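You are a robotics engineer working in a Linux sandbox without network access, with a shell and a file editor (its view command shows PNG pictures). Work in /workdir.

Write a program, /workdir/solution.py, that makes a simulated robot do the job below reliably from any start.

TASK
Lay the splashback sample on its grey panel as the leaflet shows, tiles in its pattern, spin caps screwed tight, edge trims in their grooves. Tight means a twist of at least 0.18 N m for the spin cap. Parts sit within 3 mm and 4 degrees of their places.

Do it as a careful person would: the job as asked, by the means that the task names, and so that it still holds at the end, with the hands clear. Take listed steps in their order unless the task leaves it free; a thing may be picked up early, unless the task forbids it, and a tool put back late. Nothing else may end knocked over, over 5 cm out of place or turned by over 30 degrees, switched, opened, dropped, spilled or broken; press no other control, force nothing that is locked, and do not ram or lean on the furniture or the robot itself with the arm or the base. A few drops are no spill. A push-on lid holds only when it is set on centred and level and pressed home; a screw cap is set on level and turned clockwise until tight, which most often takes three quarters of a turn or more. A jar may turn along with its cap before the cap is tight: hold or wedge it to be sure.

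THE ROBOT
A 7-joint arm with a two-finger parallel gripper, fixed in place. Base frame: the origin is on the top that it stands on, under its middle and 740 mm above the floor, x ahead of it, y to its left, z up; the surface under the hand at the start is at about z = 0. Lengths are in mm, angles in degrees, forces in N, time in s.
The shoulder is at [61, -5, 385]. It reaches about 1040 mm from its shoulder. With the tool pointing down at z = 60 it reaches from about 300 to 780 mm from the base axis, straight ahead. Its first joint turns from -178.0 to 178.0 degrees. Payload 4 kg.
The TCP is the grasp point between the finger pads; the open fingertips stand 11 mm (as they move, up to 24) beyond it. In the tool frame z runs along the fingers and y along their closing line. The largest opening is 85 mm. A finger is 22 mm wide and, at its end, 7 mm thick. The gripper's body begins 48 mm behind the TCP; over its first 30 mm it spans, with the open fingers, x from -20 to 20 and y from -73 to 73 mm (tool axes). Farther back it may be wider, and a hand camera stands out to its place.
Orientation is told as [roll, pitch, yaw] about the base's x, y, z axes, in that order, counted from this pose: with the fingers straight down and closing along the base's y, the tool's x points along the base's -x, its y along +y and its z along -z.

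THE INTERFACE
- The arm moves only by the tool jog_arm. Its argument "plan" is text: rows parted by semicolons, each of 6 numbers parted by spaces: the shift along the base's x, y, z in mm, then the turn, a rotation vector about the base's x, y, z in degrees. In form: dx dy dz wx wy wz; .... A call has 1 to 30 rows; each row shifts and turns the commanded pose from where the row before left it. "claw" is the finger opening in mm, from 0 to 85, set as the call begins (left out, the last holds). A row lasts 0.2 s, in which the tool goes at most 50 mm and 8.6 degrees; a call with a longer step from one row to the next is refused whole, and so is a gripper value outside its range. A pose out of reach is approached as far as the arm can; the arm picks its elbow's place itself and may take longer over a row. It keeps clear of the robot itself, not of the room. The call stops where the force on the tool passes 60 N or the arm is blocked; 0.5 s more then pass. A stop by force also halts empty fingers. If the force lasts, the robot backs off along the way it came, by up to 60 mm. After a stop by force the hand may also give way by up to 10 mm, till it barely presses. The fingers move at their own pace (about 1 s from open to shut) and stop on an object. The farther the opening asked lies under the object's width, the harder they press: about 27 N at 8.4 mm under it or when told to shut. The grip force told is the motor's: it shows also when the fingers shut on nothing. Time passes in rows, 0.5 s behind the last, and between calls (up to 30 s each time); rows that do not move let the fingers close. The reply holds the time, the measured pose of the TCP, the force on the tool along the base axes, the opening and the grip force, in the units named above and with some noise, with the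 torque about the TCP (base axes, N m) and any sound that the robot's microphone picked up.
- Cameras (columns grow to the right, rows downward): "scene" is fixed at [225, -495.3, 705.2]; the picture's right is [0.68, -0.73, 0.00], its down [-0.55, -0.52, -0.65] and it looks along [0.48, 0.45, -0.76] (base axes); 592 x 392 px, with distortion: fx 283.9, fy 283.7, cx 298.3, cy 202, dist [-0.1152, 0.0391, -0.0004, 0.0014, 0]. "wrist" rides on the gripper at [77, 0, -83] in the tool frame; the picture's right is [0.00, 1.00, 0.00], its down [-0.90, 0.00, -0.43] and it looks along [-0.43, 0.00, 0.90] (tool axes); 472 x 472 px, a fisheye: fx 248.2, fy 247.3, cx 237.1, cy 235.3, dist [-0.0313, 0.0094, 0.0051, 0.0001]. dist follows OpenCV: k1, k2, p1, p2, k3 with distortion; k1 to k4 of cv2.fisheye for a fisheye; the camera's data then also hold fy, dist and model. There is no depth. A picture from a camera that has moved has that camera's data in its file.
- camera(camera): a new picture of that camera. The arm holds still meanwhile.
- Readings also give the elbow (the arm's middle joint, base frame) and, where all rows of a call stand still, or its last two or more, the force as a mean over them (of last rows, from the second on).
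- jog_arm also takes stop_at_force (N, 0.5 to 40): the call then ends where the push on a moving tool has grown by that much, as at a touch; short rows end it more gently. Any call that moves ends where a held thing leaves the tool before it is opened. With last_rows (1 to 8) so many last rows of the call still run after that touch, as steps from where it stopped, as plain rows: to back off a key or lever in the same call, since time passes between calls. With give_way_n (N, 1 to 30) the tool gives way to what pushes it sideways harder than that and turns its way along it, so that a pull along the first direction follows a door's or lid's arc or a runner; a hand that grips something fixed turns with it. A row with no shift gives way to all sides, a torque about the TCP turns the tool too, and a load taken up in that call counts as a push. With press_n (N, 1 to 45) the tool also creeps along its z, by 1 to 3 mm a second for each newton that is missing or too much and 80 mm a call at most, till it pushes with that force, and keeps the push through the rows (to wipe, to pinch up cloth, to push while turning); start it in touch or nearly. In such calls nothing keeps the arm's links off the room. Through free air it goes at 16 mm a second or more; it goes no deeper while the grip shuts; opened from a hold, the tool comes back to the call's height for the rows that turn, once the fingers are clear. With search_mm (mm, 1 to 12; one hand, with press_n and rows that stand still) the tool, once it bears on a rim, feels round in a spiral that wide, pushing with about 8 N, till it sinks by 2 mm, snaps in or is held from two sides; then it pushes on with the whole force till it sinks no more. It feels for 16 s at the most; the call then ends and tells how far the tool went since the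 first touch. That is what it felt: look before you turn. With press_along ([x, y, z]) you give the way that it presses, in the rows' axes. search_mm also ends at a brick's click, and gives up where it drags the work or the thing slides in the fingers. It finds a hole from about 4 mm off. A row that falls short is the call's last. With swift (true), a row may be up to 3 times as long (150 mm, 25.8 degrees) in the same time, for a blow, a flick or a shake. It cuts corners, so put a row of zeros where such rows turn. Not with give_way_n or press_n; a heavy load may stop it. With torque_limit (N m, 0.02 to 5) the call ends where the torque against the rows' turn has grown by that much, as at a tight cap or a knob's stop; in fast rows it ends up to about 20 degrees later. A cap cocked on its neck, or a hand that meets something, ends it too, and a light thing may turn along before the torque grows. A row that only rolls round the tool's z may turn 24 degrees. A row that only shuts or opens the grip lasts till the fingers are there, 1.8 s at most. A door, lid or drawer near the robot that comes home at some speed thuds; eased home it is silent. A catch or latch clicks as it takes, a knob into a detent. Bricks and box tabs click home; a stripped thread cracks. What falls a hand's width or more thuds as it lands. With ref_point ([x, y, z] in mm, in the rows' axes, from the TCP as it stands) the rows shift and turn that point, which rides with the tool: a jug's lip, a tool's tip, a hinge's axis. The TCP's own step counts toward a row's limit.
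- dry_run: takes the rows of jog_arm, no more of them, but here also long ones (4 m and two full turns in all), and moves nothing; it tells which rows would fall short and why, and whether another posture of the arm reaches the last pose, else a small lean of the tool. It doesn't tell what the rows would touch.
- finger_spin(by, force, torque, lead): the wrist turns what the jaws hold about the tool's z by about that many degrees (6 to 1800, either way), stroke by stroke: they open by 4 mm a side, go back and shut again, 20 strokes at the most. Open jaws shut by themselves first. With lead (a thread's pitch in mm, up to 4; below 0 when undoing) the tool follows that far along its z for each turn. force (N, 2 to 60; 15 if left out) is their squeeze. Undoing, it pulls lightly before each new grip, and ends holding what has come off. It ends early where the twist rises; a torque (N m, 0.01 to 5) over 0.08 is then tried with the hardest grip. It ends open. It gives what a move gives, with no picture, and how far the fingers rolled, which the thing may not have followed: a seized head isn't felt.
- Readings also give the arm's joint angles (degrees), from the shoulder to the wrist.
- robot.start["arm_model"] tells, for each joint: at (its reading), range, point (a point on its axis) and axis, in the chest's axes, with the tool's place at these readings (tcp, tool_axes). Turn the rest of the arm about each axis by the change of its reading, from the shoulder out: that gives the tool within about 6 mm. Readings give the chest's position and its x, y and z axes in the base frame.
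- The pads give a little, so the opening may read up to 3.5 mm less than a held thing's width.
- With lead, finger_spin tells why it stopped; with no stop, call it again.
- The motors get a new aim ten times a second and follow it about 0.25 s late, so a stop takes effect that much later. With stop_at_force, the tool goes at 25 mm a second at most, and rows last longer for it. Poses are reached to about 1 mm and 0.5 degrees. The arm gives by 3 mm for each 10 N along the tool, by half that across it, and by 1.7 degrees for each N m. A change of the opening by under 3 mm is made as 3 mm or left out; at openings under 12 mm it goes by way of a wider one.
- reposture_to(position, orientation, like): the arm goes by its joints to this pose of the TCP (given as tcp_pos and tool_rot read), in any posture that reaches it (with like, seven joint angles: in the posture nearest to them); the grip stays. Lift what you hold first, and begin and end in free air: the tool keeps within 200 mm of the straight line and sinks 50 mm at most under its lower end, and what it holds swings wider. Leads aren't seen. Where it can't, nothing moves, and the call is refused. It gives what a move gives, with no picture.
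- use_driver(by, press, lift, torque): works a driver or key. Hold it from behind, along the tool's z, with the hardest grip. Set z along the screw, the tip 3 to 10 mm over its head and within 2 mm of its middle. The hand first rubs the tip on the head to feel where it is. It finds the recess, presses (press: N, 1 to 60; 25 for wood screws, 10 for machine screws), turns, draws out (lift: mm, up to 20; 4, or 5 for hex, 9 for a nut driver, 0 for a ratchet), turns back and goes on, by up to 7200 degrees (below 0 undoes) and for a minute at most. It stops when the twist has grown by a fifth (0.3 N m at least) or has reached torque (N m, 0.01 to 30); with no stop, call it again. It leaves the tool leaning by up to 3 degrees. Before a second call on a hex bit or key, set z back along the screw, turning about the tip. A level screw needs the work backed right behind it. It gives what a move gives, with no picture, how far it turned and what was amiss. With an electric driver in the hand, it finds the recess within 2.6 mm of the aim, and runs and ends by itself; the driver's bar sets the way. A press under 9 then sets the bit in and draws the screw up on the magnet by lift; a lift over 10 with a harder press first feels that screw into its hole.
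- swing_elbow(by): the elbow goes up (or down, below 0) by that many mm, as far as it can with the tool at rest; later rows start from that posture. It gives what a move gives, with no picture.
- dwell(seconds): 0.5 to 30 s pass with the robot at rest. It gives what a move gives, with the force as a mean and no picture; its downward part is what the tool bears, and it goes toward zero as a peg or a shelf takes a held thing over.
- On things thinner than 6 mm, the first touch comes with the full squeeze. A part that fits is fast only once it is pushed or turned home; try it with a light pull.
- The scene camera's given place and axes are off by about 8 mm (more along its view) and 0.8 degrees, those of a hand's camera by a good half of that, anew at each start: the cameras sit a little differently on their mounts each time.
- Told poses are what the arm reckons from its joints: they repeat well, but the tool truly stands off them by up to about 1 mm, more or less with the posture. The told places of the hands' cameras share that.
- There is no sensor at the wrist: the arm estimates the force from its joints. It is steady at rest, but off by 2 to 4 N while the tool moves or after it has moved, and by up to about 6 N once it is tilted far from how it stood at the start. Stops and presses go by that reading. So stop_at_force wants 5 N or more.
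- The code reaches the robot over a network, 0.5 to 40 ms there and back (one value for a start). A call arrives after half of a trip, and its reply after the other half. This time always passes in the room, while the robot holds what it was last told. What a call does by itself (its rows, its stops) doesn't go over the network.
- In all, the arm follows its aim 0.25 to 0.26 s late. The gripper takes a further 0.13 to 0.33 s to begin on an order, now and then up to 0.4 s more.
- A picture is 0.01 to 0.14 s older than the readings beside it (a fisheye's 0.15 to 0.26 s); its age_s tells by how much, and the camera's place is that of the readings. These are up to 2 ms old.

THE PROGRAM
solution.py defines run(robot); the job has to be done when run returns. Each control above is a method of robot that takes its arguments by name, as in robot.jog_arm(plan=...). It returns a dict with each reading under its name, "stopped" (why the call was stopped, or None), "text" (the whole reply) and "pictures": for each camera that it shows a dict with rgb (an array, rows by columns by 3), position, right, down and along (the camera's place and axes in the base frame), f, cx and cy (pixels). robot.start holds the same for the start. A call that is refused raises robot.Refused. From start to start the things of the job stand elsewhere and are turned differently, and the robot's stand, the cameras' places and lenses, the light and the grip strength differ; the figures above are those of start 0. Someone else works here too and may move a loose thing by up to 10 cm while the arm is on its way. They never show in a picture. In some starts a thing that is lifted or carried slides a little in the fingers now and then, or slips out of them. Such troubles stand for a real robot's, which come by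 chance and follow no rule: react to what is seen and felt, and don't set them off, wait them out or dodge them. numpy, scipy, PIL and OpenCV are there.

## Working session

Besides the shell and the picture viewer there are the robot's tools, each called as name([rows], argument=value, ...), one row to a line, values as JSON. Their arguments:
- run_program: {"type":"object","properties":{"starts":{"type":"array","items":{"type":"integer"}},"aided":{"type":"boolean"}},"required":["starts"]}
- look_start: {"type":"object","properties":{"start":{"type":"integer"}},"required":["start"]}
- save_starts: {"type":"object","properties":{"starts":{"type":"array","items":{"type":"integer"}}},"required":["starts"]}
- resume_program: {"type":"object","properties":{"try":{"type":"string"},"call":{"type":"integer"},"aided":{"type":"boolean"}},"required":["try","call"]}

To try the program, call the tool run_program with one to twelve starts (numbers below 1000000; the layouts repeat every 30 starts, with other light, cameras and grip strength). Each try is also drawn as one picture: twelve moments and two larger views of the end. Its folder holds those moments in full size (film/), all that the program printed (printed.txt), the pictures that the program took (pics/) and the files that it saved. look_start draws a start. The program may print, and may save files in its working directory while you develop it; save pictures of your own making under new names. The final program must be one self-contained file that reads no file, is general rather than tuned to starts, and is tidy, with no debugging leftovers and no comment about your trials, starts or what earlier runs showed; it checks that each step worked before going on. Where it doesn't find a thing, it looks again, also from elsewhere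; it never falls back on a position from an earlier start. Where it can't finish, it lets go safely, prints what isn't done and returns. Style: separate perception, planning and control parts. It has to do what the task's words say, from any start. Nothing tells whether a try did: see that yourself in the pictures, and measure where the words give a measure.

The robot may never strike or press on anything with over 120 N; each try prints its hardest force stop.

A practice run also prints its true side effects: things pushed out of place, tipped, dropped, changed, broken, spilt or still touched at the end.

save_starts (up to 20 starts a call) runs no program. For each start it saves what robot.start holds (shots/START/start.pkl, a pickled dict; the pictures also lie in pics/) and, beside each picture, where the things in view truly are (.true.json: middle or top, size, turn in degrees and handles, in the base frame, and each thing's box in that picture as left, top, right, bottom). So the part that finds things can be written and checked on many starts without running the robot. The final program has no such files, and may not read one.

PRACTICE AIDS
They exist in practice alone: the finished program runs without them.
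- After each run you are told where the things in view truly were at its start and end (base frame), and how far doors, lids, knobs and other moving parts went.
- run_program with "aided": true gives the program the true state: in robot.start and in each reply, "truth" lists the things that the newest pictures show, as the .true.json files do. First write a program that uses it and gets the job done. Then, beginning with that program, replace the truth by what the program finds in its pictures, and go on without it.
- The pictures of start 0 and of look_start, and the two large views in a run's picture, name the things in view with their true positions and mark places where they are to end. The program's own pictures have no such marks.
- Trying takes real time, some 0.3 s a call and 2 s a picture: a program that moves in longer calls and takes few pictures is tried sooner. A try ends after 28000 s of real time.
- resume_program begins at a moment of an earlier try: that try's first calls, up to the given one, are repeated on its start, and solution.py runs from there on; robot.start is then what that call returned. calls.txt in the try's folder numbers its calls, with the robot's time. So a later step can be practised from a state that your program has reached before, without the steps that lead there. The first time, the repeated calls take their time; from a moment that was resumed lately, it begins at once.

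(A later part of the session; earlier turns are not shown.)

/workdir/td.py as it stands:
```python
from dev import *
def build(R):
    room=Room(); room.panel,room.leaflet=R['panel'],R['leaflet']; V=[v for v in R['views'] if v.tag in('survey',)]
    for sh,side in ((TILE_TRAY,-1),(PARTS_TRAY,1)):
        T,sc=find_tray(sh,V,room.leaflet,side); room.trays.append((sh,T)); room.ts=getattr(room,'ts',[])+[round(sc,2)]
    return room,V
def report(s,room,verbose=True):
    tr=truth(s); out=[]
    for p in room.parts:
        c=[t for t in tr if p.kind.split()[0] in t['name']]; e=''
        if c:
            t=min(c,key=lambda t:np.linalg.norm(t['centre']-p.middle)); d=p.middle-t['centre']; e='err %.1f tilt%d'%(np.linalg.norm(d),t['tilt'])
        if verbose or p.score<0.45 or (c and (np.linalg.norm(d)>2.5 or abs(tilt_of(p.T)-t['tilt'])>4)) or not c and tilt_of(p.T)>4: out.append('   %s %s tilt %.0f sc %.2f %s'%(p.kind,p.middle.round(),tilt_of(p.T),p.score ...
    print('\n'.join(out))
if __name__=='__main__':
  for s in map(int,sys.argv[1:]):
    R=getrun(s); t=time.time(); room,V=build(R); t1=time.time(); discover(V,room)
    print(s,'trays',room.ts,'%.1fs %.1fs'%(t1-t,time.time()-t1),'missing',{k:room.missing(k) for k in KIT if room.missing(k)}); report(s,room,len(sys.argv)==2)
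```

```bash
cd /workdir && cat dev.py tc.py tp2.py a3.py ed.py tr.sh mk.sh e7.py e5.py; cat src/c_cam.py | sed -n 1,107p
```

```text
import glob,pickle,json,time,sys
from util import rd,save,mont,bright,grid,cam,Cam,load
exec(''.join(open(f).read() for f in sorted(glob.glob('/workdir/src/[a-w]_*.py'))))
np.set_printoptions(precision=2,suppress=True,linewidth=170)
def toolT(s): return pose(s['tcp_pos'],Rotation.from_euler('xyz',s['tool_rot'],degrees=True).as_matrix()@TOOL_DOWN)
def mkview(l,o): return View(l['pic'],toolT(l['state']),round(min(85,l['state']['finger_gap'])),o)
NOM=pose([77.2,0,-83.1],np.array([[0,1,0],[-0.9027,0,-0.4303],[-0.4303,0,0.9027]]).T)
def fview(path,gap=85,mount=np.eye(4)):
    d=json.load(open(path+'.json')); d['rgb']=rd(path+'.png'); o=Optics(); o.mount=mount; v=View(d,np.eye(4),gap,o); return View(d,v.told@inverse(NOM),gap,o)
def draw(view,items,k=3,crop=None,g=0.7,pad=25):
    im=cv2.resize(bright(view.rgb.astype(np.uint8),g),None,fx=k,fy=k,interpolation=cv2.INTER_CUBIC); allp=[]
    for shape,T in items:
        e=shape.visible(inverse(T)[:3,:3]@view.pose[:3,3]+inverse(T)[:3,3]); p=view.project(apply(T,e[:,0])); allp.append(p)
        for u in (p+0.5)*k-0.5:
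            if 0<=u[0]<im.shape[1]-1 and 0<=u[1]<im.shape[0]-1: im[int(round(u[1])),int(round(u[0]))]=(0,255,0) if k<5 else (0,255,0); cv2.circle(im,(int(round(u[0])),int(round(u[1]))),1 if k>4 else 0,(0,255,0),-1)
    if crop:
        c=(np.mean([allp[0].min(0),allp[0].max(0)],0)*k).astype(int) if len(allp[0]) else np.array([236*k]*2); h=crop*k//2
        im=cv2.copyMakeBorder(im,h,h,h,h,0); c=np.clip(c,0,472*k-1); im=im[c[1]:c[1]+2*h,c[0]:c[0]+2*h]
    return im
def ortho(view,T,x,y,res):
    a,b=np.meshgrid(np.arange(x[0],x[1],res),np.arange(y[1],y[0],-res))
    return np.clip(cv2.remap(view.rgb,view.project(apply(T,np.stack([a,b,0*a],-1))).astype(np.float32),None,cv2.INTER_CUBIC),0,255).astype(np.uint8)
def getrun(s,run=None):
    d=sorted(glob.glob(f'/workdir/runs/{run or "*"}_start{s}/log.pkl'))[-1]; R=pickle.load(open(d,'rb'))
    o=R['optics']=Optics(); o.mount=R.get('mount',np.eye(4)); R['views']=[mkview(l,o) for l in R['log']]
    for v,l in zip(R['views'],R['log']): v.tag=l['tag']
    if 'grey' in R: o.grey=R['grey']
    elif 'panel' in R: o.grey=chroma(shade([v for v in R['views'] if v.tag=='cal'],apply(R['panel'],lattice(range(-140,141,10),range(-70,71,10),[0]))))
    return R
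def truth(s):
    out={}
    for c in ('scene','wrist'):
        for t in json.load(open(f'/workdir/shots/{s%30}/pics/000_{c}.true.json'))['things']: out[(t['name'],tuple(t['centre']))]=t
    return list(out.values())
def mosaic(V,T,x,y,res):
    a,b=np.meshgrid(np.arange(x[0],x[1],res),np.arange(y[1],y[0],-res)); P=apply(T,np.stack([a,b,0*a],-1)); out=np.zeros(a.shape+(3,),np.uint8); best=np.full(a.shape,1e9)
    for v in V:
        px=v.project(P).astype(np.float32); d=np.linalg.norm(P-v.pose[:3,3],axis=-1)+1e6*(cv2.remap(v.clear,px,None,cv2.INTER_LINEAR)<0.99); m=d<best; best[m]=d[m]
        out[m]=np.clip(cv2.remap(v.rgb,px,None,cv2.INTER_CUBIC),0,255)[m]
    return out
def jobat(run,s,key):
    R=pickle.load(open(f'/workdir/runs/{run}_start{s}/log.pkl','rb')); S=R['snaps'][key] if key is not None else R
    st=pickle.load(open(f'/workdir/shots/{int(s)%30}/start.pkl','rb'))
    class P: start=st
    job=Job(P()); r=job.room; r.panel,r.leaflet,r.unexplored=S['panel'],S['leaflet'],0.0; r.trays=list(zip((TILE_TRAY,PARTS_TRAY),S['trays']))
    job.slots=slots_for({(-1, -1): 'green', (-1, 0): 'cream', (-1, 1): 'blue', (0, -1): 'cream', (0, 0): 'blue', (0, 1): 'green', (1, -1): 'blue', (1, 0): 'green', (1, 1): 'cream'})
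    job.arm.optics.mount,job.arm.optics.grey=S['mount'],S['grey']
    for k,T,sc,sl in S['parts']:
        p=Part(k,T,sc); p.slot=next((x for x in job.slots if x.name==sl),None); r.parts.append(p)
    job.log=R['log']; job.view=lambda i: mkview(R['log'][i],job.arm.optics)
    return job
def trace(*a): print('#',*[('%.2f'%x if isinstance(x,(float,np.floating)) else x) for x in a])
from dev import *
C=pickle.load(open('/workdir/trims.pkl','rb'))
def case(s):
    S=C[s]['snaps']['survey']; r=Room(); r.panel,r.leaflet,r.unexplored=S['panel'],S['leaflet'],0.0; r.trays=list(zip((TILE_TRAY,PARTS_TRAY),S['trays']))
    o=Optics(); o.mount,o.grey=S['mount'],S['grey']
    r.parts=[Part(k,T,sc) for k,T,sc,sl in S['parts']]
    def views(tag): return [mkview(l,o) for l in C[s]['log'] if l['tag']==tag]
    return r,views
from tc import *
src=open('tp.py').read(); exec(src[src.index('PAT='):src.index("if __name__")])
for s in (map(int,sys.argv[2:]) if sys.argv[2:] else sorted(C)):
    r,views=case(s)
    for n,p in enumerate(r.parts):
        if p.shape.ends: study(p,views('trim%d'%n),r)
    simulate(s,r,False,sys.argv[1]); sys.stdout.flush()
from dev import *
import collections
def why(P,part,near,T=None):
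    r=P.room; T=part.T if T is None else T
    named=[('stand',ROBOT_STAND),('sheet',r.furniture()[:1]),('lstand',r.furniture()[1:2]),('carcass',r.furniture()[2:]),('floors',r.floors()),('parts',r.part_boxes(part)),('table',[])]
    grasps=grasps_of(part.shape); tools=T@np.array([g.H for g in grasps]); ways=P.ways(tools,50,False); c,q=P.reach(tools,ways,near); res=[]
    for n in np.flatnonzero(np.isfinite(c)):
        g=grasps[n]; op=min(85,round(g.width+7)); pts=apply(tools[n],np.r_[hand_points(op,5.0),hand_points(round(g.width),8.0)]); tips=pts[:,2]<tools[n][2,3]+5
        d={}
        for name,b in named:
            off=0 if name=='table' else 100
            bb=[x.moved(pose(Z*off)) for x in b]
            d[name+'-tip']=clearance(pts[tips]+Z*off,bb,9); d[name]=min(clearance(pts[~tips]+Z*off+ways[n]*sh,bb,13) for sh in (0,.5,1))-4
        k=min(d,key=d.get); res.append((d[k],k,g.width,lean_of(tools[n]),c[n]))
    res.sort(reverse=True); print('   ',collections.Counter(x[1] for x in res)); print('   ',['%.1f %s w%.0f lean%.0f c%.1f'%x for x in res[:5]])
if __name__=='__main__':
  for s,key,kind in ((171,621,'green'),(171,669,'green'),(176,602,'blue'),(176,651,'blue'),(170,623,'green'),(170,647,'green')):
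    job=jobat('018',s,key); r=job.room; P=job.planner; near=np.array(job.log[-1]['state']['joint angles'])
    for part in r.loose(kind):
        print(s,key,part.middle,'tray frame',apply(inverse(r.trays[0][1]),part.middle),'x axis in leaflet',r.leaflet[:3,:3].T@part.T[:3,0],'z',r.leaflet[:3,:3].T@part.T[:3,2]); why(P,part,near)
    del job
def sub(f,a,b):
    f='/workdir/src/'+f.removesuffix('.py')+'.py'; s=open(f).read(); assert s.count(a)==1,(f,a,s.count(a)); open(f,'w').write(s.replace(a,b))
def cut(f,a,b,new):
    f='/workdir/src/'+f.removesuffix('.py')+'.py'; s=open(f).read(); i=s.index(a); j=s.index(b,i+1) if b else len(s); open(f,'w').write(s[:i]+new+s[j:])
#!/bin/bash
# tr.sh run start : the trace without moves
grep -h "^#\|REFUSED\|Error" /workdir/runs/$1_start$2/trace.txt | grep -v "${3:-^# sight\|^# panel\|^# truth}" | cut -c3-${4:-170}
#!/bin/bash
cd /workdir; cat src/[a-w]_*.py src/x_exp.py $1 > solution.py; python3 -c "import ast;ast.parse(open('solution.py').read())"
TCP= {0: [435.4, 214.7, 322.3], 1: [542.0, 150.3, 258.1], 2: [479.6, 255.9, 353.5], 3: [316.4, 441.9, 301.0], 4: [332.1, 303.6, 338.4], 5: [498.8, 215.2, 245.5], 6: [470.6, -191.7, 325.7], 7: [471.6, -269.7, 352.1], 8: [495.6, -223.9, 302.3], 9: [543.0, 36.5, 329.6], 10: [521.3, 246.8, 285.4], 11: [540.7, -55.4, 269.5], 12: [507.8, 206.1, 285.9], 13: [456.3, 219.6, 277.1], 14: [518.5, -40.1, 321.5], 15: [436.3, 319.2, 243.4], 16: [288.7, 329.7, 251.2], 17: [384.2, 311.7, 289.4], 18: [310.9, 363.9, 252.9], 19: [474.8, 88.6, 274.8], 20: [492.5, 181.7, 297.1], 21: [481.0, 170.3, 311.5], 22: [371.1, 364.7, 330.1], 23: [569.6, -179.4, 266.6], 24: [455.2, 296.0, 351.8], 25: [483.0, -172.5, 352.3], 26: [542.3, 42.5, 261.3], 27: [393.6, 231.7, 272.4], 28: [417.7, 347.3, 317.2], 29: [503.3, 167.9, 313.1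]}

def which(job):
    s=[k for k,v in TCP.items() if np.linalg.norm(np.array(v)-job.arm.robot.start['tcp_pos'])<0.5]; return s[0] if s else None
def sabotage(job):
    todo={'middle left tile':((-45,20,52),10),'middle right tile':((60,-112,25),4),'far centre tile':((30,10,60),50),'near centre tile':((150,-100,60),-35)}
    insert=job.insert; arm,room=job.arm,job.room
    def ins(slot):
        if slot.name in todo:
            p,yaw=todo.pop(slot.name); T=room.panel@flat_pose(*p,yaw)
            plan,_=job.carry(Goal([(x,0) for x in lookalikes(TILE,T)],20)); arm.move(plan.target@arm.grasp.H); trace('SABOTAGE',slot.name); arm.grip(85); arm.grip(0)
        return insert(slot)
    job.insert=ins
    adv=job.advance; once={'middle centre tile':1,'far left tile':2}
    def advance(slot):
        k=once.pop(slot.name,0)
        if k==1:
            part=room.loose(slot.kind)[0]; goal=job.planner.parking(part,[turn(Y,125),turn(Y,-125)])
            plan=job.planner.transfers(part,job.planner.picks(part,part.T,arm.joints),goal); trace('SABOTAGE flip',len(plan))
            if plan:
                job.put_down(job.pick(plan[0]).goal)
                room.parts=[p for p in room.parts if p.kind!=slot.kind or p.T[2,2]<0 or p.slot]; room.dropped=[]; trace('flipped',[(p.middle,tilt_of(p.T)) for p in room.loose(slot.kind)])
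                if room.loose(slot.kind):
                    plan=job.planner.next_step(slot,arm.joints); trace('unflip',plan and (plan.cost,tilt_of(plan.target)))
                    if plan: job.put_down(job.pick(plan).goal)
                job.survey()
        if k==2: room.move_panel(room.panel@flat_pose(25,-20,0,7)); trace('SABOTAGE panel')
        return adv(slot)
    job.advance=advance
    command=arm.command
    def cmd(name,**k):
        if arm.part and k.get('claw')==85.0:
            part=arm.part; arm.part=None; command(name,**k); room.forget(part); raise Trouble('dropped on purpose')
        return command(name,**k)
    arm.command=cmd
def prepare(job):
    s=which(job); trace('experiment',s)
    if s==6:
        job.slots=[x for x in job.slots if 'post' in x.name or x.name[:6] in ('middle','far ce','far le') and 'tile' in x.name]; sabotage(job)
    elif s is not None:
        if s in (1,5,24,27): job.slots=[x for x in job.slots if 'trim' in x.name]
        else: job.slots=[x for x in job.slots if 'trim' in x.name or 'post' in x.name]
def run(robot): main(robot)

def run(robot): main(robot)

# ====================================================================== perception

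PAINTS = {"grey": (-0.01, 0.01), "cream": (0.03, -0.085), "wood": (0.10, -0.17), "brown": (0.12, -0.07),
          "blue": (-0.33, 0.33), "green": (-0.45, -0.16), "red": (0.70, -0.30)}     # chroma against the grey panel
BARE = (0.09, -0.11)                                                                # that of a tile's back


def chroma(tone):
    """Log red and log blue over green."""
    return tone[..., [0, 2]] - tone[..., [1]]


GAMMA = 2.2         # the lens blurs the light itself, so edges are placed without bias only in grey levels to this power


class Optics:
    """What is learnt about the hand's camera: its error on its bracket, and the chroma that it gives to grey."""

    def __init__(self):
        self.mount, self.grey = np.eye(4), np.zeros(2)


class View:
    """A picture of the hand's fisheye camera."""

    def __init__(self, picture, tool, gap, optics):
        u, _, v = np.linalg.svd(np.array([picture["right"], picture["down"], picture["along"]], float).T)
        self.told, self.tool, self.gap, self.optics = pose(picture["position"], u @ v), tool, gap, optics
        self.focal = np.array([picture["f"], picture["fy"]])
        self.centre = np.array([picture["cx"], picture["cy"]])
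        self.lens = np.r_[np.array(picture["dist"], float)[::-1], 1.0]
        self.rgb = np.asarray(picture["rgb"], np.float32)
        self.light = cv2.GaussianBlur(self.rgb ** GAMMA, (0, 0), 0.6) + 22 ** GAMMA
        self.tone = np.log(cv2.GaussianBlur(self.rgb, (0, 0), 0.6) + 12)
        self.clear = self._clear_pixels()
        self.grain = self._grain()

    @property
    def pose(self):
        return self.told @ self.optics.mount

    def pixels(self, local):
        """Pixels of points given in the camera's frame."""
        r = np.hypot(local[..., 0], local[..., 1]) + 1e-9
        angle = np.minimum(np.arctan2(r, local[..., 2]), 1.5)
        return local[..., :2] * (angle * np.polyval(self.lens, angle ** 2) / r)[..., None] * self.focal + self.centre

    def project(self, points):
        return self.pixels(apply(inverse(self.pose), points))

    def rays(self, pixels):
        m = (np.asarray(pixels, float) - self.centre) / self.focal
        angle = bent = np.linalg.norm(m, axis=-1) + 1e-9
        for _ in range(6):
            angle = bent / np.polyval(self.lens, angle ** 2)
        return np.concatenate([m * (np.sin(angle) / bent)[..., None], np.cos(angle)[..., None]], -1) @ self.pose[:3, :3].T

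    def shows(self, points):
        """For each point, whether it is in the picture and not behind the hand."""
        return sample(self.clear, self.project(points)) > 0.99

    def paints(self):
        """For each paint a mask of the pixels whose colour is nearest to it."""
        tone = cv2.GaussianBlur(self.tone, (0, 0), 0.9)
        colour = chroma(tone) - self.optics.grey
        nearest = np.linalg.norm(colour[:, :, None] - list(PAINTS.values()), axis=3).argmin(2)
        masks = {paint: np.float32(nearest == k) * self.clear for k, paint in enumerate(PAINTS)}
        usual = np.median(tone[self.clear > 0, 1])
        masks["grey"] *= tone[..., 1] > usual - 0.6
        masks["cream"] *= tone[..., 1] > usual - 0.25
        masks["bare"] = (np.linalg.norm(cv2.GaussianBlur(colour, (0, 0), 1.5) - BARE, axis=2) < 0.033) * (tone[..., 1] > usual - 0.3) * self.clear
        return masks

    def ground(self, pixels, height):
        """Where the rays through the pixels meet the level plane at that height."""
        rays, eye = self.rays(pixels), self.pose[:3, 3]
        return eye + rays * ((height - eye[2]) / np.minimum(rays[..., 2], -0.05))[..., None]

    def _grain(self):
        """The direction of the edges, as a vector of twice its angle, with a length near 1 on a clear edge."""
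        grey = self.tone.mean(2, keepdims=True)
        layers = np.dstack([grey, 1.7 * cv2.GaussianBlur(self.tone - grey, (0, 0), 0.8)])
        dx, dy = (cv2.Sobel(layers, -1, *d, scale=1 / 8) for d in ((1, 0), (0, 1)))
        moments = cv2.GaussianBlur(np.dstack([(dy * dy - dx * dx).sum(2), -2 * (dx * dy).sum(2), (dx * dx + dy * dy).sum(2)]), (0, 0), 1.0)
        return moments[..., :2] / (moments[..., 2:] + 0.035 ** 2) * self.clear[..., None]

    def _clear_pixels(self):
        """1 where the picture shows the room, 0 on the hand itself and outside the lens's circle."""
        clear = np.zeros(self.rgb.shape[:2], np.uint8)
        cv2.circle(clear, tuple(int(c) for c in self.centre), 254, 1, -1)
        to_camera = inverse(self.pose) @ self.tool
        for box in hand_boxes(self.gap)[:-3]:
            outline = self.pixels(apply(to_camera, box.outline(4.0)))
            cv2.fillConvexPoly(clear, cv2.convexHull(np.round(outline).astype(np.int32)), 0)
        return cv2.erode(clear, np.ones((5, 5), np.uint8), borderValue=0).astype(np.float32)


def sample(image, pixels):
    """The image's values at the pixels (any shape ending in 2); 0 outside."""
    flat = np.asarray(pixels, np.float32).reshape(-1, 2)
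    spare = -len(flat) % 512
    grid = np.r_[flat, np.zeros((spare, 2), np.float32)].reshape(-1, 512, 2)
    values = cv2.remap(image, grid, None, cv2.INTER_LINEAR).reshape(len(flat) + spare, -1)[:len(flat)]
    return values.reshape(pixels.shape[:-1] + image.shape[2:])
```

```bash
cd /workdir && python3 a3.py 2>&1 | cut -c1-260; grep -n "def drag" -A32 src_016/n_plan.py; grep -n "def wipe" -A10 src_016/p_arm.py; grep -n "def drag" -A22 src_016/r_job.py
```

```text
171 621 [554.37 594.73  11.72] tray frame [-96.11 179.68  11.72] x axis in leaflet [0.99 0.12 0.  ] z [-0.03  0.26  0.96]
    Counter({'floors-tip': 8, 'table-tip': 2})
    ['-4.1 table-tip w49 lean23 c1.0', '-4.1 table-tip w49 lean23 c0.5', '-4.3 floors-tip w49 lean11 c0.7', '-4.3 floors-tip w49 lean11 c0.3', '-4.4 floors-tip w49 lean23 c1.2']
171 669 [575.08 522.8    5.  ] tray frame [-24.2  200.47   5.  ] x axis in leaflet [0.99 0.14 0.  ] z [-0. -0.  1.]
    Counter({'floors-tip': 24, 'table-tip': 14, 'sheet': 4})
    ['-0.2 floors-tip w50 lean0 c0.8', '-0.2 floors-tip w50 lean0 c0.8', '-0.8 floors-tip w50 lean10 c0.8', '-1.3 sheet w50 lean0 c0.3', '-1.3 sheet w50 lean0 c0.3']
176 602 [372.82 398.19  13.51] tray frame [ 78.06 169.4   13.51] x axis in leaflet [-0.13  0.98 -0.17] z [0.01 0.17 0.98]
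    Counter({'sheet': 46, 'sheet-tip': 24, 'table-tip': 12})
    ['-5.0 sheet-tip w50 lean42 c4.0', '-5.0 sheet-tip w50 lean42 c2.8', '-5.7 sheet-tip w50 lean34 c3.1', '-5.7 sheet-tip w50 lean34 c1.3', '-5.9 sheet-tip w50 lean22 c2.0']
176 651 [404.25 436.54   5.  ] tray frame [ 73.26 218.75   5.  ] x axis in leaflet [ 0.1 -1.  -0. ] z [ 0. -0.  1.]
    Counter({'table-tip': 26, 'sheet': 16, 'lstand': 2})
    ['-13.3 sheet w50 lean52 c1.5', '-13.5 sheet w50 lean60 c1.7', '-13.9 table-tip w50 lean52 c3.3', '-16.1 sheet w50 lean44 c3.1', '-16.1 sheet w50 lean44 c1.3']
170 623 [453.27  77.72  20.04] tray frame [444.37  34.16  20.04] x axis in leaflet [-1.   -0.    0.01] z [0.01 0.64 0.77]
    Counter({'floors-tip': 18})
    ['-7.5 floors-tip w49 lean24 c1.0', '-7.5 floors-tip w49 lean24 c1.0', '-7.6 floors-tip w49 lean25 c0.9', '-7.6 floors-tip w49 lean25 c1.2', '-7.6 floors-tip w49 lean14 c0.8']
170 647 [466.73  97.76   5.  ] tray frame [425.46  49.15   5.  ] x axis in leaflet [ 1.   -0.01  0.  ] z [-0.  0.  1.]
    Counter({'floors-tip': 166, 'table-tip': 30, 'sheet': 16})
    ['-10.0 floors-tip w50 lean20 c1.4', '-10.0 floors-tip w50 lean20 c0.8', '-10.0 floors-tip w50 lean20 c1.4', '-10.0 floors-tip w50 lean20 c0.8', '-10.0 floors-tip w50 lean20 c1.2']
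161:    def drag(self, part, near):
162-        """A short slide under the shut fingertips, after which a flat part can be taken; None if there is none."""
163-        points, obstacles = apply(part.T, part.shape.points), self.room.obstacles(part)
164-        top = np.r_[part.middle[:2], points[np.hypot(*(points - part.middle)[:, :2].T) < 12, 2].max()]
165-        room = min(clearance(points + Z * 2.5, obstacles), 1) - 0.7
166-        for distance, heading in itertools.product((25, 50, 75, 105), (90, 270, 60, 120, 240, 300, 30, 150, 210, 330, 0, 180)):
167-            shift = unit(part.T[:3, 0] * (1, 1, 0)) @ turn(Z, heading) * distance
168-            if all(clearance(points + Z * 2.5 + shift * share, obstacles) > room for share in np.linspace(0.1, 1, 10)) \
169-                    and len(self.picks(part, shifted(part.T, shift), near)) > 8:
170-                stop = self.push(part, top, -Z, 10, near, shift)
171-                if stop:
172-                    return Drag(part, stop, shift)
173-        return None
174-
175-    def freeing(self, parts, near):
176-        """A step that makes room round one of the parts: a neighbour is carried off, or else something flat is slid; None if there is none."""
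177-        points = np.concatenate([apply(part.T, part.shape.points) for part in parts])
178-        gaps = {other: clearance(points + Z * 100, [box.moved(pose(Z * 100)) for box in other.boxes()]) for other in self.room.loose()}
179-        close = sorted((other for other in gaps if other not in parts and gaps[other] < 16), key=gaps.get)
180-        flat = [part for part in parts + close if part.shape not in (POST, CAP) and np.ptp(part.shape.points @ part.T[2, :3]) < 30]
181-        steps = itertools.chain((self.aside(part, near) for part in parts + close), (self.drag(part, near) for part in flat))
182-        return next(filter(None, steps), None)
183-
184-    def next_step(self, slot, near):
185-        """The next transfer or drag toward filling the slot; None if there is none. What lies loose on the panel is seen to first."""
186-        room, goal = self.room, slot.goal(self.room.panel)
187-        for part in filter(room.on_panel, room.loose()):
188-            step = (part.kind == slot.kind and self.next_transfer(part, goal, near)) or self.aside(part, near)
189-            if step or clearance(apply(room.panel @ slot.local, slot.shape.points), part.boxes()) < 0:
190-                return step or self.freeing([part], near)
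191-        parts = room.loose(slot.kind)
192-        easiest = min(filter(None, (self.direct(part, part.T, goal, near) for part in parts)), key=lambda plan: plan.cost, default=None)
193-        steps = (self.next_transfer(part, goal, near) for part in ([easiest.part] if easiest else parts))
94:    def wipe(self, shift):
95-        """Move by the level shift while pressing down."""
96-        self.follow([self.aim, self.aim, self.aim, self.aim, shifted(self.aim, shift)], 3.0, press_n=10.0, press_along=[0, 0, -1])
97-        self.aim = self.tool
98-
99-    def grip(self, gap):
100-        self.follow([self.aim], claw=float(np.clip(gap, 0, 85)))
101-
102-    def let_go(self, gap):
103-        self.part = None
104-        self.grip(gap)
199:    def drag(self, plan):
200-        """Slide a part to where it can be taken."""
201-        part, before = plan.part, plan.part.T
202-        if not track(part, self.look_around(part.middle, 170), self.room) or apart(before, part.T)[0] > 6:
203-            raise Trouble(f"the {part.shape.name} is no longer where it was")
204-        self.poke(plan.stop, -Z * 14, 6.0, plan.shift)
205-        part.T = shifted(part.T, plan.shift)
206-        trace("dragged", part.kind, plan.shift, part.middle)
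207-        review(self.look_around(part.middle), self.room)
208-        trace("after drag", [(p.middle.round(1), true_near(p.middle)) for p in self.room.loose(part.kind)])
209-
210-    # ---- fitting parts into the sample
211-
212-    def aim_at(self, view):
213-        """The panel's pose as the picture shows it. Part and panel are measured in one picture, so that the camera's errors cancel."""
214-        panel, score = track_panel([view], self.room, [box.grown(1.5) for box in self.arm.part.boxes()])
215-        trace("panel", score, difference(self.room.panel, panel))
216-        if score < 0.7 * SURE:
217-            raise Trouble("the panel is no longer where it was")
218-        self.room.move_panel(panel)
219-        return panel
220-
221-    def hover(self, slot):
```

```bash
cd /workdir && cat tp.py; for s in 170 171 176; do echo == $s; ./tr.sh 018 $s "^# sight\|^# panel\|^# truth\|^# stroke\|^# cap\|^# lowered\|^# inserted\|^# RESULT\|^# =====" 150 | grep -n "green\|blue\|TROUBLE\|shov" | tail -22; done
```

```text
from td import *
PAT={(-1, -1): 'green', (-1, 0): 'cream', (-1, 1): 'blue', (0, -1): 'cream', (0, 0): 'blue', (0, 1): 'green', (1, -1): 'blue', (1, 0): 'green', (1, 1): 'cream'}
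def simulate(s,room,verbose=True,only=''):
    st=load(s%30); pl=Planner(Router(Kinematics(st),room)); q=np.array(st['joint angles'])
    for slot in slots_for(PAT):
        if any(p.slot and p.slot.name==slot.name for p in room.parts): continue
        p=None
        for k in range(6 if only in slot.name else 0):
            t=time.time(); r=pl.next_step(slot,q)
            if not r: print(s,slot.name,'NONE',[(p.middle.round(),round(tilt_of(p.T))) for p in room.loose(slot.kind)],'%.1fs'%(time.time()-t)); break
            if isinstance(r,Shove): print(s,slot.name,'SHOVE',r.part.kind,r.way.round(),r.stop.tool[:3,3].round(),round(lean_of(r.stop.tool)),'%.1fs'%(time.time()-t)); r.part.T=shifted(r.part.T,r.way-5*unit(r.way)); q=r.stop.posture; continue
            a,b=r.pick,r.place
            if verbose or not r.goal.slot or r.cost>12: print(s,slot.name,'' if r.goal.slot else 'PARK %s %s'%(r.part.kind,r.target[:3,3].round()),'c %.1f w'%r.cost,r.grasp.width,'tilt %.0f>%.0f lean %.0f %.0f'%(tilt_of(r.part.T),tilt_of(r.target),lean_of(a.tool),lean_of(b.tool)),a.opening,b.opening,'%.1fs'%(time.time()-t))
            if pl.router.route(q,a.posture,hand_points(85,11.0)) is None: print('   no way to pick')
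            room.parts.remove(r.part)
            if pl.router.route(a.posture,b.posture,np.r_[hand_points(round(r.grasp.width),11.0),apply(inverse(r.grasp.H),r.part.shape.points[::3])]) is None: print('   no way to place')
            room.parts.append(r.part)
            q=b.posture; r.part.T=r.target
            if r.goal.slot: p=r.part; break
        if room.loose(slot.kind):
            p=p or room.loose(slot.kind)[0]; p.T,p.slot=room.panel@slot.local,slot
            if slot.kind=='cap' and only in slot.name:
                t=time.time(); stop,sw=pl.strokes(p.T,q)
                if verbose or not stop or lean_of(stop.tool)>1: print('   strokes',stop and (round(lean_of(stop.tool)),stop.posture.round()),sw,'%.1fs'%(time.time()-t))
if __name__=='__main__':
  for s in map(int,sys.argv[1:]):
    R=getrun(s); room,V=build(R); discover(V,room); room.unexplored=0; simulate(s,room,len(sys.argv)==2)
== 170
65:examined green True 0.80 [467.9  100.02   5.  ] 0.00 T[467.0, 100.0, 5.0] y88 t0
66:shoved green [ 1.59 39.97  0.  ] [(array([469.5, 135.8,   5. ]), 'T[469.0, 136.0, 5.0] y88 t0')]
67:examined green True 0.78 [469.55 135.68   5.  ] 0.00 T[469.0, 136.0, 5.0] y88 t0
68:shoved green [ -1.81 -39.96   0.  ] [(array([469.9, 134.8,   5. ]), 'T[470.0, 135.0, 5.0] y87 t0')]
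69:examined green True 0.78 [470.05 134.72   5.  ] 0.00 T[470.0, 135.0, 5.0] y87 t0
70:shoved green [ -1.9  -39.95   0.  ] [(array([468.3, 100.9,   5. ]), 'T[468.0, 101.0, 5.0] y87 t0')]
71:examined green True 0.77 [468.46 101.21   5.  ] 0.00 T[468.0, 101.0, 5.0] y87 t0
72:shoved green [ 2.07 39.95  0.  ] [(array([470.1, 136.4,   5. ]), 'T[470.0, 137.0, 5.0] y87 t0')]
73:examined green True 0.72 [470.51 136.6    5.  ] 0.00 T[470.0, 137.0, 5.0] y87 t0
74:shoved green [ -2.02 -39.95   0.  ] [(array([468.1, 103.2,   5. ]), 'T[468.0, 104.0, 5.0] y87 t0')]
75:examined green True 0.77 [468.48 103.49   5.  ] 0.00 T[468.0, 104.0, 5.0] y87 t0
76:shoved green [ 2.58 39.92  0.  ] [(array([469.9, 138.1,   5. ]), 'T[470.0, 138.0, 5.0] y87 t0')]
77:examined green True 0.72 [470.18 138.14   5.  ] 0.00 T[470.0, 138.0, 5.0] y87 t0
78:shoved green [ 2.39 39.93  0.  ] [(array([470.6, 174. ,   5. ]), 'T[470.0, 174.0, 5.0] y87 t0')]
79:examined green True 0.73 [470.49 174.11   5.  ] 0.00 T[470.0, 174.0, 5.0] y87 t0
80:shoved green [ -2.17 -39.94   0.  ] [(array([468.4, 140.2,   5. ]), 'T[468.0, 141.0, 5.0] y87 t0')]
81:examined green True 0.78 [468.83 140.26   5.  ] 0.00 T[468.0, 141.0, 5.0] y87 t0
82:shoved green [ 2.31 39.93  0.  ] [(array([470.2, 175.2,   5. ]), 'T[470.0, 176.0, 5.0] y87 t0')]
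83:examined green True 0.72 [470.49 175.34   5.  ] 0.00 T[470.0, 176.0, 5.0] y87 t0
84:shoved green [ 2.35 39.93  0.  ] [(array([470.8, 210.3,   5. ]), 'T[470.0, 211.0, 5.0] y87 t0')]
85:examined green True 0.71 [470.91 210.31   5.  ] 0.00 T[470.0, 211.0, 5.0] y87 t0
86:shoved green [ -2.19 -39.94   0.  ] [(array([471.8, 212.9,   5. ]), 'T[471.0, 213.0, 5.0] y87 t0')]
== 171
66:examined green True 0.81 [574.88 522.64   5.  ] 0.00 T[575.0, 523.0, 5.0] y-82 t0
67:shoved green [24.77  3.41  0.  ] [(array([575.1, 523. ,   5. ]), 'T[575.0, 523.0, 5.0] y-82 t0')]
68:examined green True 0.69 [574.84 522.59   5.  ] 0.00 T[575.0, 523.0, 5.0] y-82 t0
69:shoved green [24.77  3.39  0.  ] [(array([575.2, 523.2,   5. ]), 'T[575.0, 523.0, 5.0] y-82 t0')]
70:examined green True 0.73 [574.83 522.78   5.  ] 0.00 T[575.0, 523.0, 5.0] y-82 t0
71:shoved green [24.77  3.39  0.  ] [(array([575.2, 523.2,   5. ]), 'T[575.0, 523.0, 5.0] y-82 t0')]
72:examined green True 0.72 [574.85 522.67   5.  ] 0.00 T[575.0, 523.0, 5.0] y-82 t0
73:shoved green [24.77  3.4   0.  ] [(array([575.1, 523.3,   5. ]), 'T[575.0, 523.0, 5.0] y-82 t0')]
74:examined green True 0.72 [574.98 522.87   5.  ] 0.00 T[575.0, 523.0, 5.0] y-82 t0
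75:shoved green [24.77  3.39  0.  ] [(array([575.2, 522.9,   5. ]), 'T[575.0, 523.0, 5.0] y-82 t0')]
76:examined green True 0.84 [575.05 522.86   5.  ] 0.00 T[575.0, 523.0, 5.0] y-82 t0
77:shoved green [24.77  3.39  0.  ] [(array([575.1, 523.1,   5. ]), 'T[575.0, 523.0, 5.0] y-82 t0')]
78:examined green True 0.72 [574.95 522.82   5.  ] 0.00 T[575.0, 523.0, 5.0] y-82 t0
79:shoved green [24.77  3.39  0.  ] [(array([575.1, 523.3,   5. ]), 'T[575.0, 523.0, 5.0] y-82 t0')]
80:examined green True 0.70 [574.9  522.89   5.  ] 0.00 T[575.0, 523.0, 5.0] y-82 t0
81:shoved green [24.77  3.37  0.  ] [(array([575.1, 523.4,   5. ]), 'T[575.0, 523.0, 5.0] y-82 t0')]
82:examined green True 0.69 [574.98 522.49   5.  ] 0.00 T[575.0, 523.0, 5.0] y-82 t0
83:shoved green [24.77  3.37  0.  ] [(array([575.1, 523.1,   5. ]), 'T[575.0, 523.0, 5.0] y-82 t0')]
84:examined green True 0.68 [574.93 522.52   5.  ] 0.00 T[575.0, 523.0, 5.0] y-82 t0
85:shoved green [24.77  3.4   0.  ] [(array([575.1, 523. ,   5. ]), 'T[575.0, 523.0, 5.0] y-82 t0')]
86:examined green True 0.85 [574.87 522.74   5.  ] 0.00 T[575.0, 523.0, 5.0] y-82 t0
87:shoved green [24.77  3.37  0.  ] [(array([575.3, 523. ,   5. ]), 'T[575.0, 523.0, 5.0] y-82 t0')]
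== 176
20:pick blue [262.29 290.11  14.  ] 0.00 0.85 [ 0.11 -0.18  0.   -0.    0.   -0.13] T[262.0, 291.0, 14.0] y-119 t0
26:pick green [172.53 473.03  14.4 ] 9.30 0.85 [-0.15 -0.91  0.63  0.15 -0.45  0.26] T[173.0, 474.0, 14.0] y-32 t9
29:pick green [ 93.55 391.84  15.24] 11.43 0.71 [ 0.39  0.16  1.14 -2.21 -0.84 -0.3 ] T[93.0, 392.0, 14.0] y-96 t10
32:pick blue [176.56 193.04  14.  ] 0.00 0.83 [ 0.2   0.07  0.   -0.    0.    0.18] T[177.0, 194.0, 14.0] y45 t0
43:pick green [ 27.54 297.64  14.  ] 0.00 0.86 [ 0.69  0.33  0.    0.   -0.    0.33] T[28.0, 298.0, 14.0] y120 t0
44:TROUBLE the part slipped out of the fingers
46:pick green [ 27.48 298.53  14.  ] 0.00 0.88 [-0.14  0.06  0.    0.   -0.    0.08] T[28.0, 299.0, 14.0] y119 t0
48:examined blue True 0.66 [372.57 397.4   13.48] 9.85 T[373.0, 398.0, 14.0] y52 t10
49:shoved blue [24.49 31.63  0.  ] [(array([394.7, 425.3,  10.1]), 'T[395.0, 426.0, 10.0] y51 t6')]
50:examined blue True 0.87 [394.88 425.19   9.84] 5.68 T[395.0, 426.0, 10.0] y51 t6
51:shoved blue [24.87 31.33  0.  ] [(array([404.3, 436.5,   5. ]), 'T[404.0, 437.0, 5.0] y50 t0')]
52:TROUBLE no tile was found that can be taken
53:TROUBLE no tile was found that can be taken
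54:TROUBLE no tile was found that can be taken
55:TROUBLE no tile was found that can be taken
56:TROUBLE no tile was found that can be taken
57:TROUBLE no tile was found that can be taken
58:TROUBLE no tile was found that can be taken
59:TROUBLE no tile was found that can be taken
60:TROUBLE no tile was found that can be taken
```

```bash
cd /workdir && ./tr.sh 018 177 "^# panel\|^# truth\|^# stroke\|^# cap" 170 | sed -n '/===== long trim/,$p' | head -90
```

```text
===== long trim 1009
examined long trim True 0.48 [ 655.51 -206.02    6.  ] 90.00 None
===== long trim 1022
plan 24.65 park 20.00 70.00 25.00
pick long trim [ 656.09 -206.33    6.  ] 90.00 0.48 [ 0.59 -0.3   0.   -0.    0.   -0.07] None
sight 0.51 [ 0.07 -0.37 -0.    0.04  0.01 -0.05]
sight 0.40 [ 0.41  1.05 -0.03  0.16  0.05 -0.16]
sight 0.41 [ 0.54  0.14 -0.02  0.01  0.03  0.01]
put down long trim [ 483.11 -304.61  150.  ] None
===== long trim 1048
plan 9.43 slot 70.00 20.00 12
pick long trim [ 482.58 -304.74  150.  ] 90.00 0.48 [-0.53 -0.13  0.    0.    0.    0.  ] None
sight 0.65 [-0.29  0.56  0.01  0.2  -0.02 -0.41]
sight 0.43 [19.71  0.07  7.18  0.1   0.01 -0.21]
sight 0.40 [10.91 -0.47  3.99 -0.04  0.   -0.03]
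sight 0.40 [-0.1   0.1   0.    0.03 -0.   -0.06]
touch [-2.69 -0.37  0.73 -0.14  0.01 -0.26] [397.2  238.45  24.  ] None
lowered 4.70 4.70 [ 0.36  0.62 -4.7  -0.32  0.47 -0.18]
sight 0.41 [-2.09  0.25 -0.7   0.05 -0.01 -0.1 ]
inserted [-1.86 -0.27  4.71  0.57 -0.1   0.29] None
touch [-2.12  0.   -0.98 -0.1  -0.09 -0.02] [396.97 237.52  24.  ] None
lowered 5.10 5.10 [-0.95 -0.22 -5.1   0.    0.   -0.07]
sight 0.42 [-0.75 -0.14  0.02 -0.04 -0.04 -0.02]
inserted [-0.17  1.01  4.82 -0.04  0.04  0.07] None
touch [-0.69  0.15 -0.65  0.07  0.04 -0.08] [397.03 237.09  24.  ] None
lowered 5.10 5.10 [ 0.86  1.5  -5.1  -0.41  0.13  0.31]
sight 0.41 [-0.14 -0.27  0.01 -0.04 -0.01 -0.07]
inserted [-0.12 -1.03  4.94  0.32  0.2  -0.36] None
touch [ 0.27 -0.07  0.3   0.04  0.11  0.07] [397.56 237.8   24.  ] None
lowered 4.90 4.90 [-0.71  0.42 -4.9   0.07 -0.07 -0.11]
sight 0.45 [-0.6  -0.15  0.02 -0.09 -0.03  0.19]
inserted [ 0.31  0.4   4.68 -0.11  0.03 -0.1 ] None
touch [-0.78 -0.05 -0.84  0.07  0.03  0.14] [396.97 236.74  24.  ] None
lowered 5.20 5.20 [ 0.44 -0.97 -5.2   0.22  0.35 -0.05]
sight 0.49 [-0.68 -0.1   0.02 -0.01 -0.04 -0.1 ]
inserted [-1.23  0.52  5.15  0.04 -0.36  0.14] None
touch [-0.39 -0.   -0.36  0.14  0.14  0.02] [397.44 236.91  24.  ] None
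lowered 5.10 5.10 [ 0.31  0.73 -5.1   0.01  0.27 -0.06]
sight 0.56 [-0.69  0.21  0.02  0.01 -0.03  0.03]
inserted [-0.18 -0.76  4.94  0.21 -0.17  0.04] None
touch [-20.53   0.54  -7.8   -0.17  -0.07  -0.14] [382.41 252.33  24.  ] None
lowered 5.00 5.00 [-0.14  0.17 -5.    0.07 -0.07  0.22]
sight 0.67 [ 0.04  0.13  0.02  0.06 -0.02 -0.2 ]
inserted [ 0.33 -0.18  5.   -0.1   0.02 -0.01] None
TROUBLE the long trim does not go in
===== long trim 1181
sight 0.56 [ 0.12 -0.36  0.02 -0.08 -0.01  0.01]
sight 0.54 [-0.1  -0.14  0.02 -0.05 -0.02  0.03]
 REFUSED reposture_to [509.  22. 211.] [39. 58. -0. 99. 61. 80. 20.] it found no way there; nothing moved
sight 0.50 [ 0.58  0.26 -0.02  0.01  0.04  0.2 ]
sight 0.47 [ 0.34 -0.2  -0.02 -0.04  0.03  0.11]
put down long trim [ 482.96 -304.81  150.  ] None
===== long trim 1223
plan 9.16 slot 70.00 20.00 12
pick long trim [ 482.63 -304.9   150.  ] 90.00 0.48 [-0.33 -0.08  0.    0.    0.    0.  ] None
sight 0.46 [ 0.31  0.21 -0.01  0.11  0.02 -0.24]
sight 0.66 [-0.36  0.36  0.02  0.16 -0.03 -0.4 ]
touch [ 1.45 -0.47  0.16 -0.06  0.01  0.05] [399.42 235.29  24.  ] None
lowered 4.40 4.40 [-0.43  0.17 -4.4   0.13 -0.13  0.43]
sight 0.65 [ 2.56 -0.11  0.96  0.01 -0.02 -0.12]
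inserted [ 3.16 -0.05  4.37 -0.32  0.02 -0.34] None
touch [ 1.04  0.4   0.26 -0.27 -0.08  0.29] [398.6  236.38  24.  ] None
lowered 4.60 4.60 [-0.87  0.3  -4.6  -0.07 -0.07 -0.28]
sight 0.78 [ 2.05 -0.09  0.74 -0.05 -0.    0.1 ]
inserted [ 2.94  0.54  4.58 -0.01  0.1   0.17] None
touch [ 1.39 -0.34  0.4  -0.26 -0.3  -0.07] [398.91 237.04  24.  ] None
lowered 2.90 2.90 [ 0.13  0.02 -2.9  -0.2   0.2   0.19]
sight 0.65 [ 2.89  0.42  1.09  0.04 -0.01  0.09]
inserted [ 3.02 -0.38  2.88  0.35  0.01 -0.26] None
touch [-0.43 -0.31 -0.39  0.03 -0.29  0.28] [398.06 236.65  24.  ] None
lowered 2.80 2.80 [-1.15  0.55 -2.8   0.    0.14  0.44]
sight 0.63 [-0.12  0.09  0.02  0.07 -0.02 -0.23]
inserted [ 1.04  0.32  2.74  0.08  0.02 -0.21] None
touch [ 0.45 -0.15 -0.07  0.15 -0.08  0.19] [397.8  236.66  24.  ] None
lowered 3.00 3.00 [ 0.43 -1.08 -3.    0.21  0.08  0.22]
sight 0.62 [-0.13  0.09  0.02  0.01 -0.02 -0.03]
inserted [-0.74  0.23  3.01 -0.09 -0.18 -0.19] None
touch [-0.   -0.12  0.4  -0.01 -0.08  0.01] [397.95 236.37  24.  ] None
lowered 2.40 2.40 [-0.14 -0.02 -2.4  -0.13  0.13 -0.13]
sight 0.71 [ 1.98  0.21  0.76 -0.01 -0.01  0.12]
inserted [ 2.43  0.08  2.43  0.23 -0.09  0.01] None
touch [-0.38 -0.3  -0.32 -0.08 -0.09 -0.17] [397.38 236.86  24.  ] None
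lowered 2.40 2.40 [-0.34 -0.69 -2.4   0.2  -0.2   0.38]
sight 0.62 [ 1.87  0.29  0.74  0.02 -0.01  0.06]
inserted [ 1.99 -0.21  2.66 -0.05 -0.19 -0.26] None
TROUBLE the long trim does not go in
===== long trim 1346
sight 0.57 [-8.95 -0.02 -3.44  0.04 -0.01 -0.18]
sight 0.61 [-8.41  0.06 -3.2   0.01 -0.02 -0.05]
 REFUSED reposture_to [509.  19. 210.] [38. 58. -0. 99. 61. 79. 21.] it found no way there; nothing moved
```

```bash
cd /workdir && cat src/d_fit.py; grep -n "^def \|^SURE\|^[A-Z_, ]* = " src/e_find.py; sed -n '/^def search/,/^def /p;/^def painted/,/^def /p;/^def facing/,/^def /p' src/e_find.py | head -80
```

```text
class Matches:
    """For one picture: where the edges of a shape were found, near where they were expected."""

    def __init__(self, view, shape, relative, reach, hiders=()):
        eye = inverse(relative)[:3, 3]
        edges = shape.visible(eye)
        for box in hiders:
            edges = edges[~box.hides(edges[:, 0], eye)]
        at, ahead, *sides = (view.pixels(apply(relative, edges[:, 0] + 0.2 * d)) for d in (0, edges[:, 1], edges[:, 4], edges[:, 5]))
        normal = unit(ahead - at) @ [[0, 1], [-1, 0]]
        offsets = np.arange(-reach - 1, reach + 1.01, 0.5)
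        keep = sample(view.clear, at[:, None] + normal[:, None] * np.array([-1.5, 1.5])[:, None]).min(1, initial=1) > 0.99 \
            if len(edges) else np.zeros(0, bool)
        self.view, self.points, self.normal, at = view, edges[keep, 0], normal[keep], at[keep]
        self.weight = self.found = self.strength = np.zeros(len(at))
        if not len(at):
            return
        along = self.normal @ [[0, 1], [-1, 0]]
        line = at[:, None] + self.normal[:, None] * offsets[:, None]
        profile = sum(sample(view.light, line + k * along[:, None]) for k in (-1, 0, 1))
        slope = (profile[:, 2:] - profile[:, :-2]) / (GAMMA * profile.mean(1, keepdims=True))
        grey = slope.mean(2)
        contrast = np.sqrt(grey ** 2 + 3 * np.sum((slope - grey[..., None]) ** 2, 2))
        brighter, inward = (np.sign(np.round(np.sum((side[keep] - at) * self.normal, 1), 6))[:, None] for side in sides)
        contrast *= grey * brighter >= 0
        left, mid, right = contrast[:, :-2], contrast[:, 1:-1], contrast[:, 2:]
        nearness = np.exp(-(offsets[2:-2] / reach) ** 2)
        face = sample(view.tone, at + self.normal * inward * (reach + 4))
        inside = sample(view.tone, line[:, 2:-2] + (self.normal * inward)[:, None] * 2.2)
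        alike = np.exp(-np.sum((inside - face[:, None]) ** 2, 2) * np.abs(inward) / 0.3 ** 2)
        merit = np.sqrt(mid) * nearness * alike * ((mid >= left) & (mid >= right) & (mid > 0.018) & (alike > 0.2))
        pick = np.arange(len(at)), merit.argmax(1)
        a, b, c = left[pick], mid[pick], right[pick]
        self.found = np.sum(at * self.normal, 1) + offsets[2:-2][pick[1]] + 0.25 * (a - c) / (a - 2 * b + c - 1e-9)
        self.strength = b * (merit[pick] > 0)
        self.weight = np.minimum(self.strength / 0.08, 1)

    def errors(self, relative):
        """How far, in pixels, each edge point lies off its match for this pose in the camera's frame."""
        return np.sum(self.view.pixels(apply(relative, self.points)) * self.normal, 1) - self.found


def adjust(shape, views, relatives, stiffness, reaches, hiders=()):
    """Find the numbers x for which the shape, at the camera-frame poses relatives(x), lies on its edges.

    `stiffness` holds each number near 0. Returns x, and the share of the edges that was found.
    """
    x, steps = np.zeros(len(stiffness)), np.eye(len(stiffness)) * 0.05
    for reach in reaches:
        matches = [Matches(view, shape, T, reach, hiders) for view, T in zip(views, relatives(x))]
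        weight = np.concatenate([m.weight for m in matches] + [[]])
        if np.count_nonzero(weight) < 8:
            return x, 0.0

        def errors(x):
            return np.concatenate([m.errors(T) for m, T in zip(matches, relatives(x))])

        error = errors(x)
        J = np.stack([errors(x + step) - error for step in steps], 1) / 0.05
        for _ in range(4):
            w = weight / (1 + (error / (0.15 + 0.15 * reach)) ** 2)
            step = -np.linalg.solve(J.T @ (J * w[:, None]) + np.diag(np.add(stiffness, 0.05)), J.T @ (w * error) + stiffness * x)
            x, error = x + step, error + J @ step
    return x, float(np.sum(weight * np.exp(-(error / 0.8) ** 2)) / (len(weight) + 15))


def nudged(T, x):
    """The pose shifted by x[:3] and turned about its own origin by x[3:], in base axes."""
    return pose(T[:3, 3] + x[:3], turn(x[3:6]) @ T[:3, :3])


ANY_WAY, SLIDING, RISING = np.eye(6), np.eye(6)[[0, 1, 5]], np.eye(6)[[0, 1, 2, 5]]
SURE = 0.30        # the score from which a fit counts as the thing


def fit(shape, T, views, free=ANY_WAY, reaches=(5, 3, 2, 1.5), stiffness=0.02, hiders=()):
    """The pose near T that matches the pictures best, moved only along the rows of `free`, and its score."""
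    cameras = [inverse(view.pose) for view in views]
    local = [box.moved(inverse(T)) for box in hiders]

    def relatives(x):
        moved = nudged(T, x @ free)
        return [camera @ moved for camera in cameras]

    x, score = adjust(shape, views, relatives, stiffness * np.ones(len(free)), reaches, local)
    return nudged(T, x @ free), score
3:def lattice(*ranges):
7:def painted(shape, T, shifts, views, paint):
17:def search(shape, poses, shifts, views, keep=3, paint=None, points=60):
38:def facing(views, point, count):
44:def best_fit(shape, guesses, views, **options):
48:def blobs(mask, least):
56:def main_axis(points):
62:def find_panel(views):
79:def calibrate(views, panel):
102:def find_leaflet(views, panel):
109:def find_tray(shape, views, leaflet, side):
117:COLOURS = ("blue", "green", "cream")
118:PRINTED_CHROMA = np.array([[-0.30, 0.30], [-0.40, -0.17], [0.05, -0.13]])     # against the paper
121:def shade(views, points):
127:def read_pattern(views, leaflet):
def painted(shape, T, shifts, views, paint):
    """For each shift, the share of the shape's upper faces that shows the paint, less what shows it beyond its ends."""
    def share(points):
        pixels = [view.project(points + shifts[:, None]) for view in views]
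        return sum(sample(view.paints[paint], at).sum(1) for view, at in zip(views, pixels)) \
            / (1 + sum(sample(view.clear, at).sum(1) for view, at in zip(views, pixels)))

    return share(shape.skin(T)) - (0.3 * share(apply(T, shape.beyond)) if len(shape.beyond) else 0)


def search(shape, poses, shifts, views, keep=3, paint=None, points=60):
def search(shape, poses, shifts, views, keep=3, paint=None, points=60):
    """The few best of the given poses, each moved by the shift that lays its edges on those of the pictures."""
    results = []
    for T in poses:
        colour = painted(shape, T, shifts, views, paint) if paint else np.zeros(len(shifts))
        likely = colour >= colour.max() - 0.25
        total, seen = np.zeros(np.sum(likely)), 0.1 * points * len(views)
        for view in views:
            edges = shape.visible(apply(inverse(T), view.pose[:3, 3]))
            edges = edges[::len(edges) // points + 1]
            if len(edges):
                at = apply(T, edges[:, 0])
                dx, dy = unit(view.project(apply(T, edges[:, 0] + 0.2 * edges[:, 1])) - view.project(at)).T
                pixels = view.project(at + shifts[likely, None])
                total = total + np.einsum("snk,nk->s", sample(view.grain, pixels), np.c_[dx * dx - dy * dy, 2 * dx * dy])
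                seen = seen + sample(view.clear, pixels).sum(1)
        merit = total / seen + 0.7 * colour[likely]
        results.append((merit.max(), shifted(T, shifts[likely][merit.argmax()])))
    return [T for _, T in sorted(results, key=lambda result: -result[0])[:keep]]


def facing(views, point, count):
def facing(views, point, count):
    """The nearest few pictures that show the point."""
    around = point + lattice((-12, 12), (-12, 12), [0])
    return sorted((view for view in views if view.shows(around).all()), key=lambda view: np.linalg.norm(view.pose[:3, 3] - point))[:count]


def best_fit(shape, guesses, views, **options):
```

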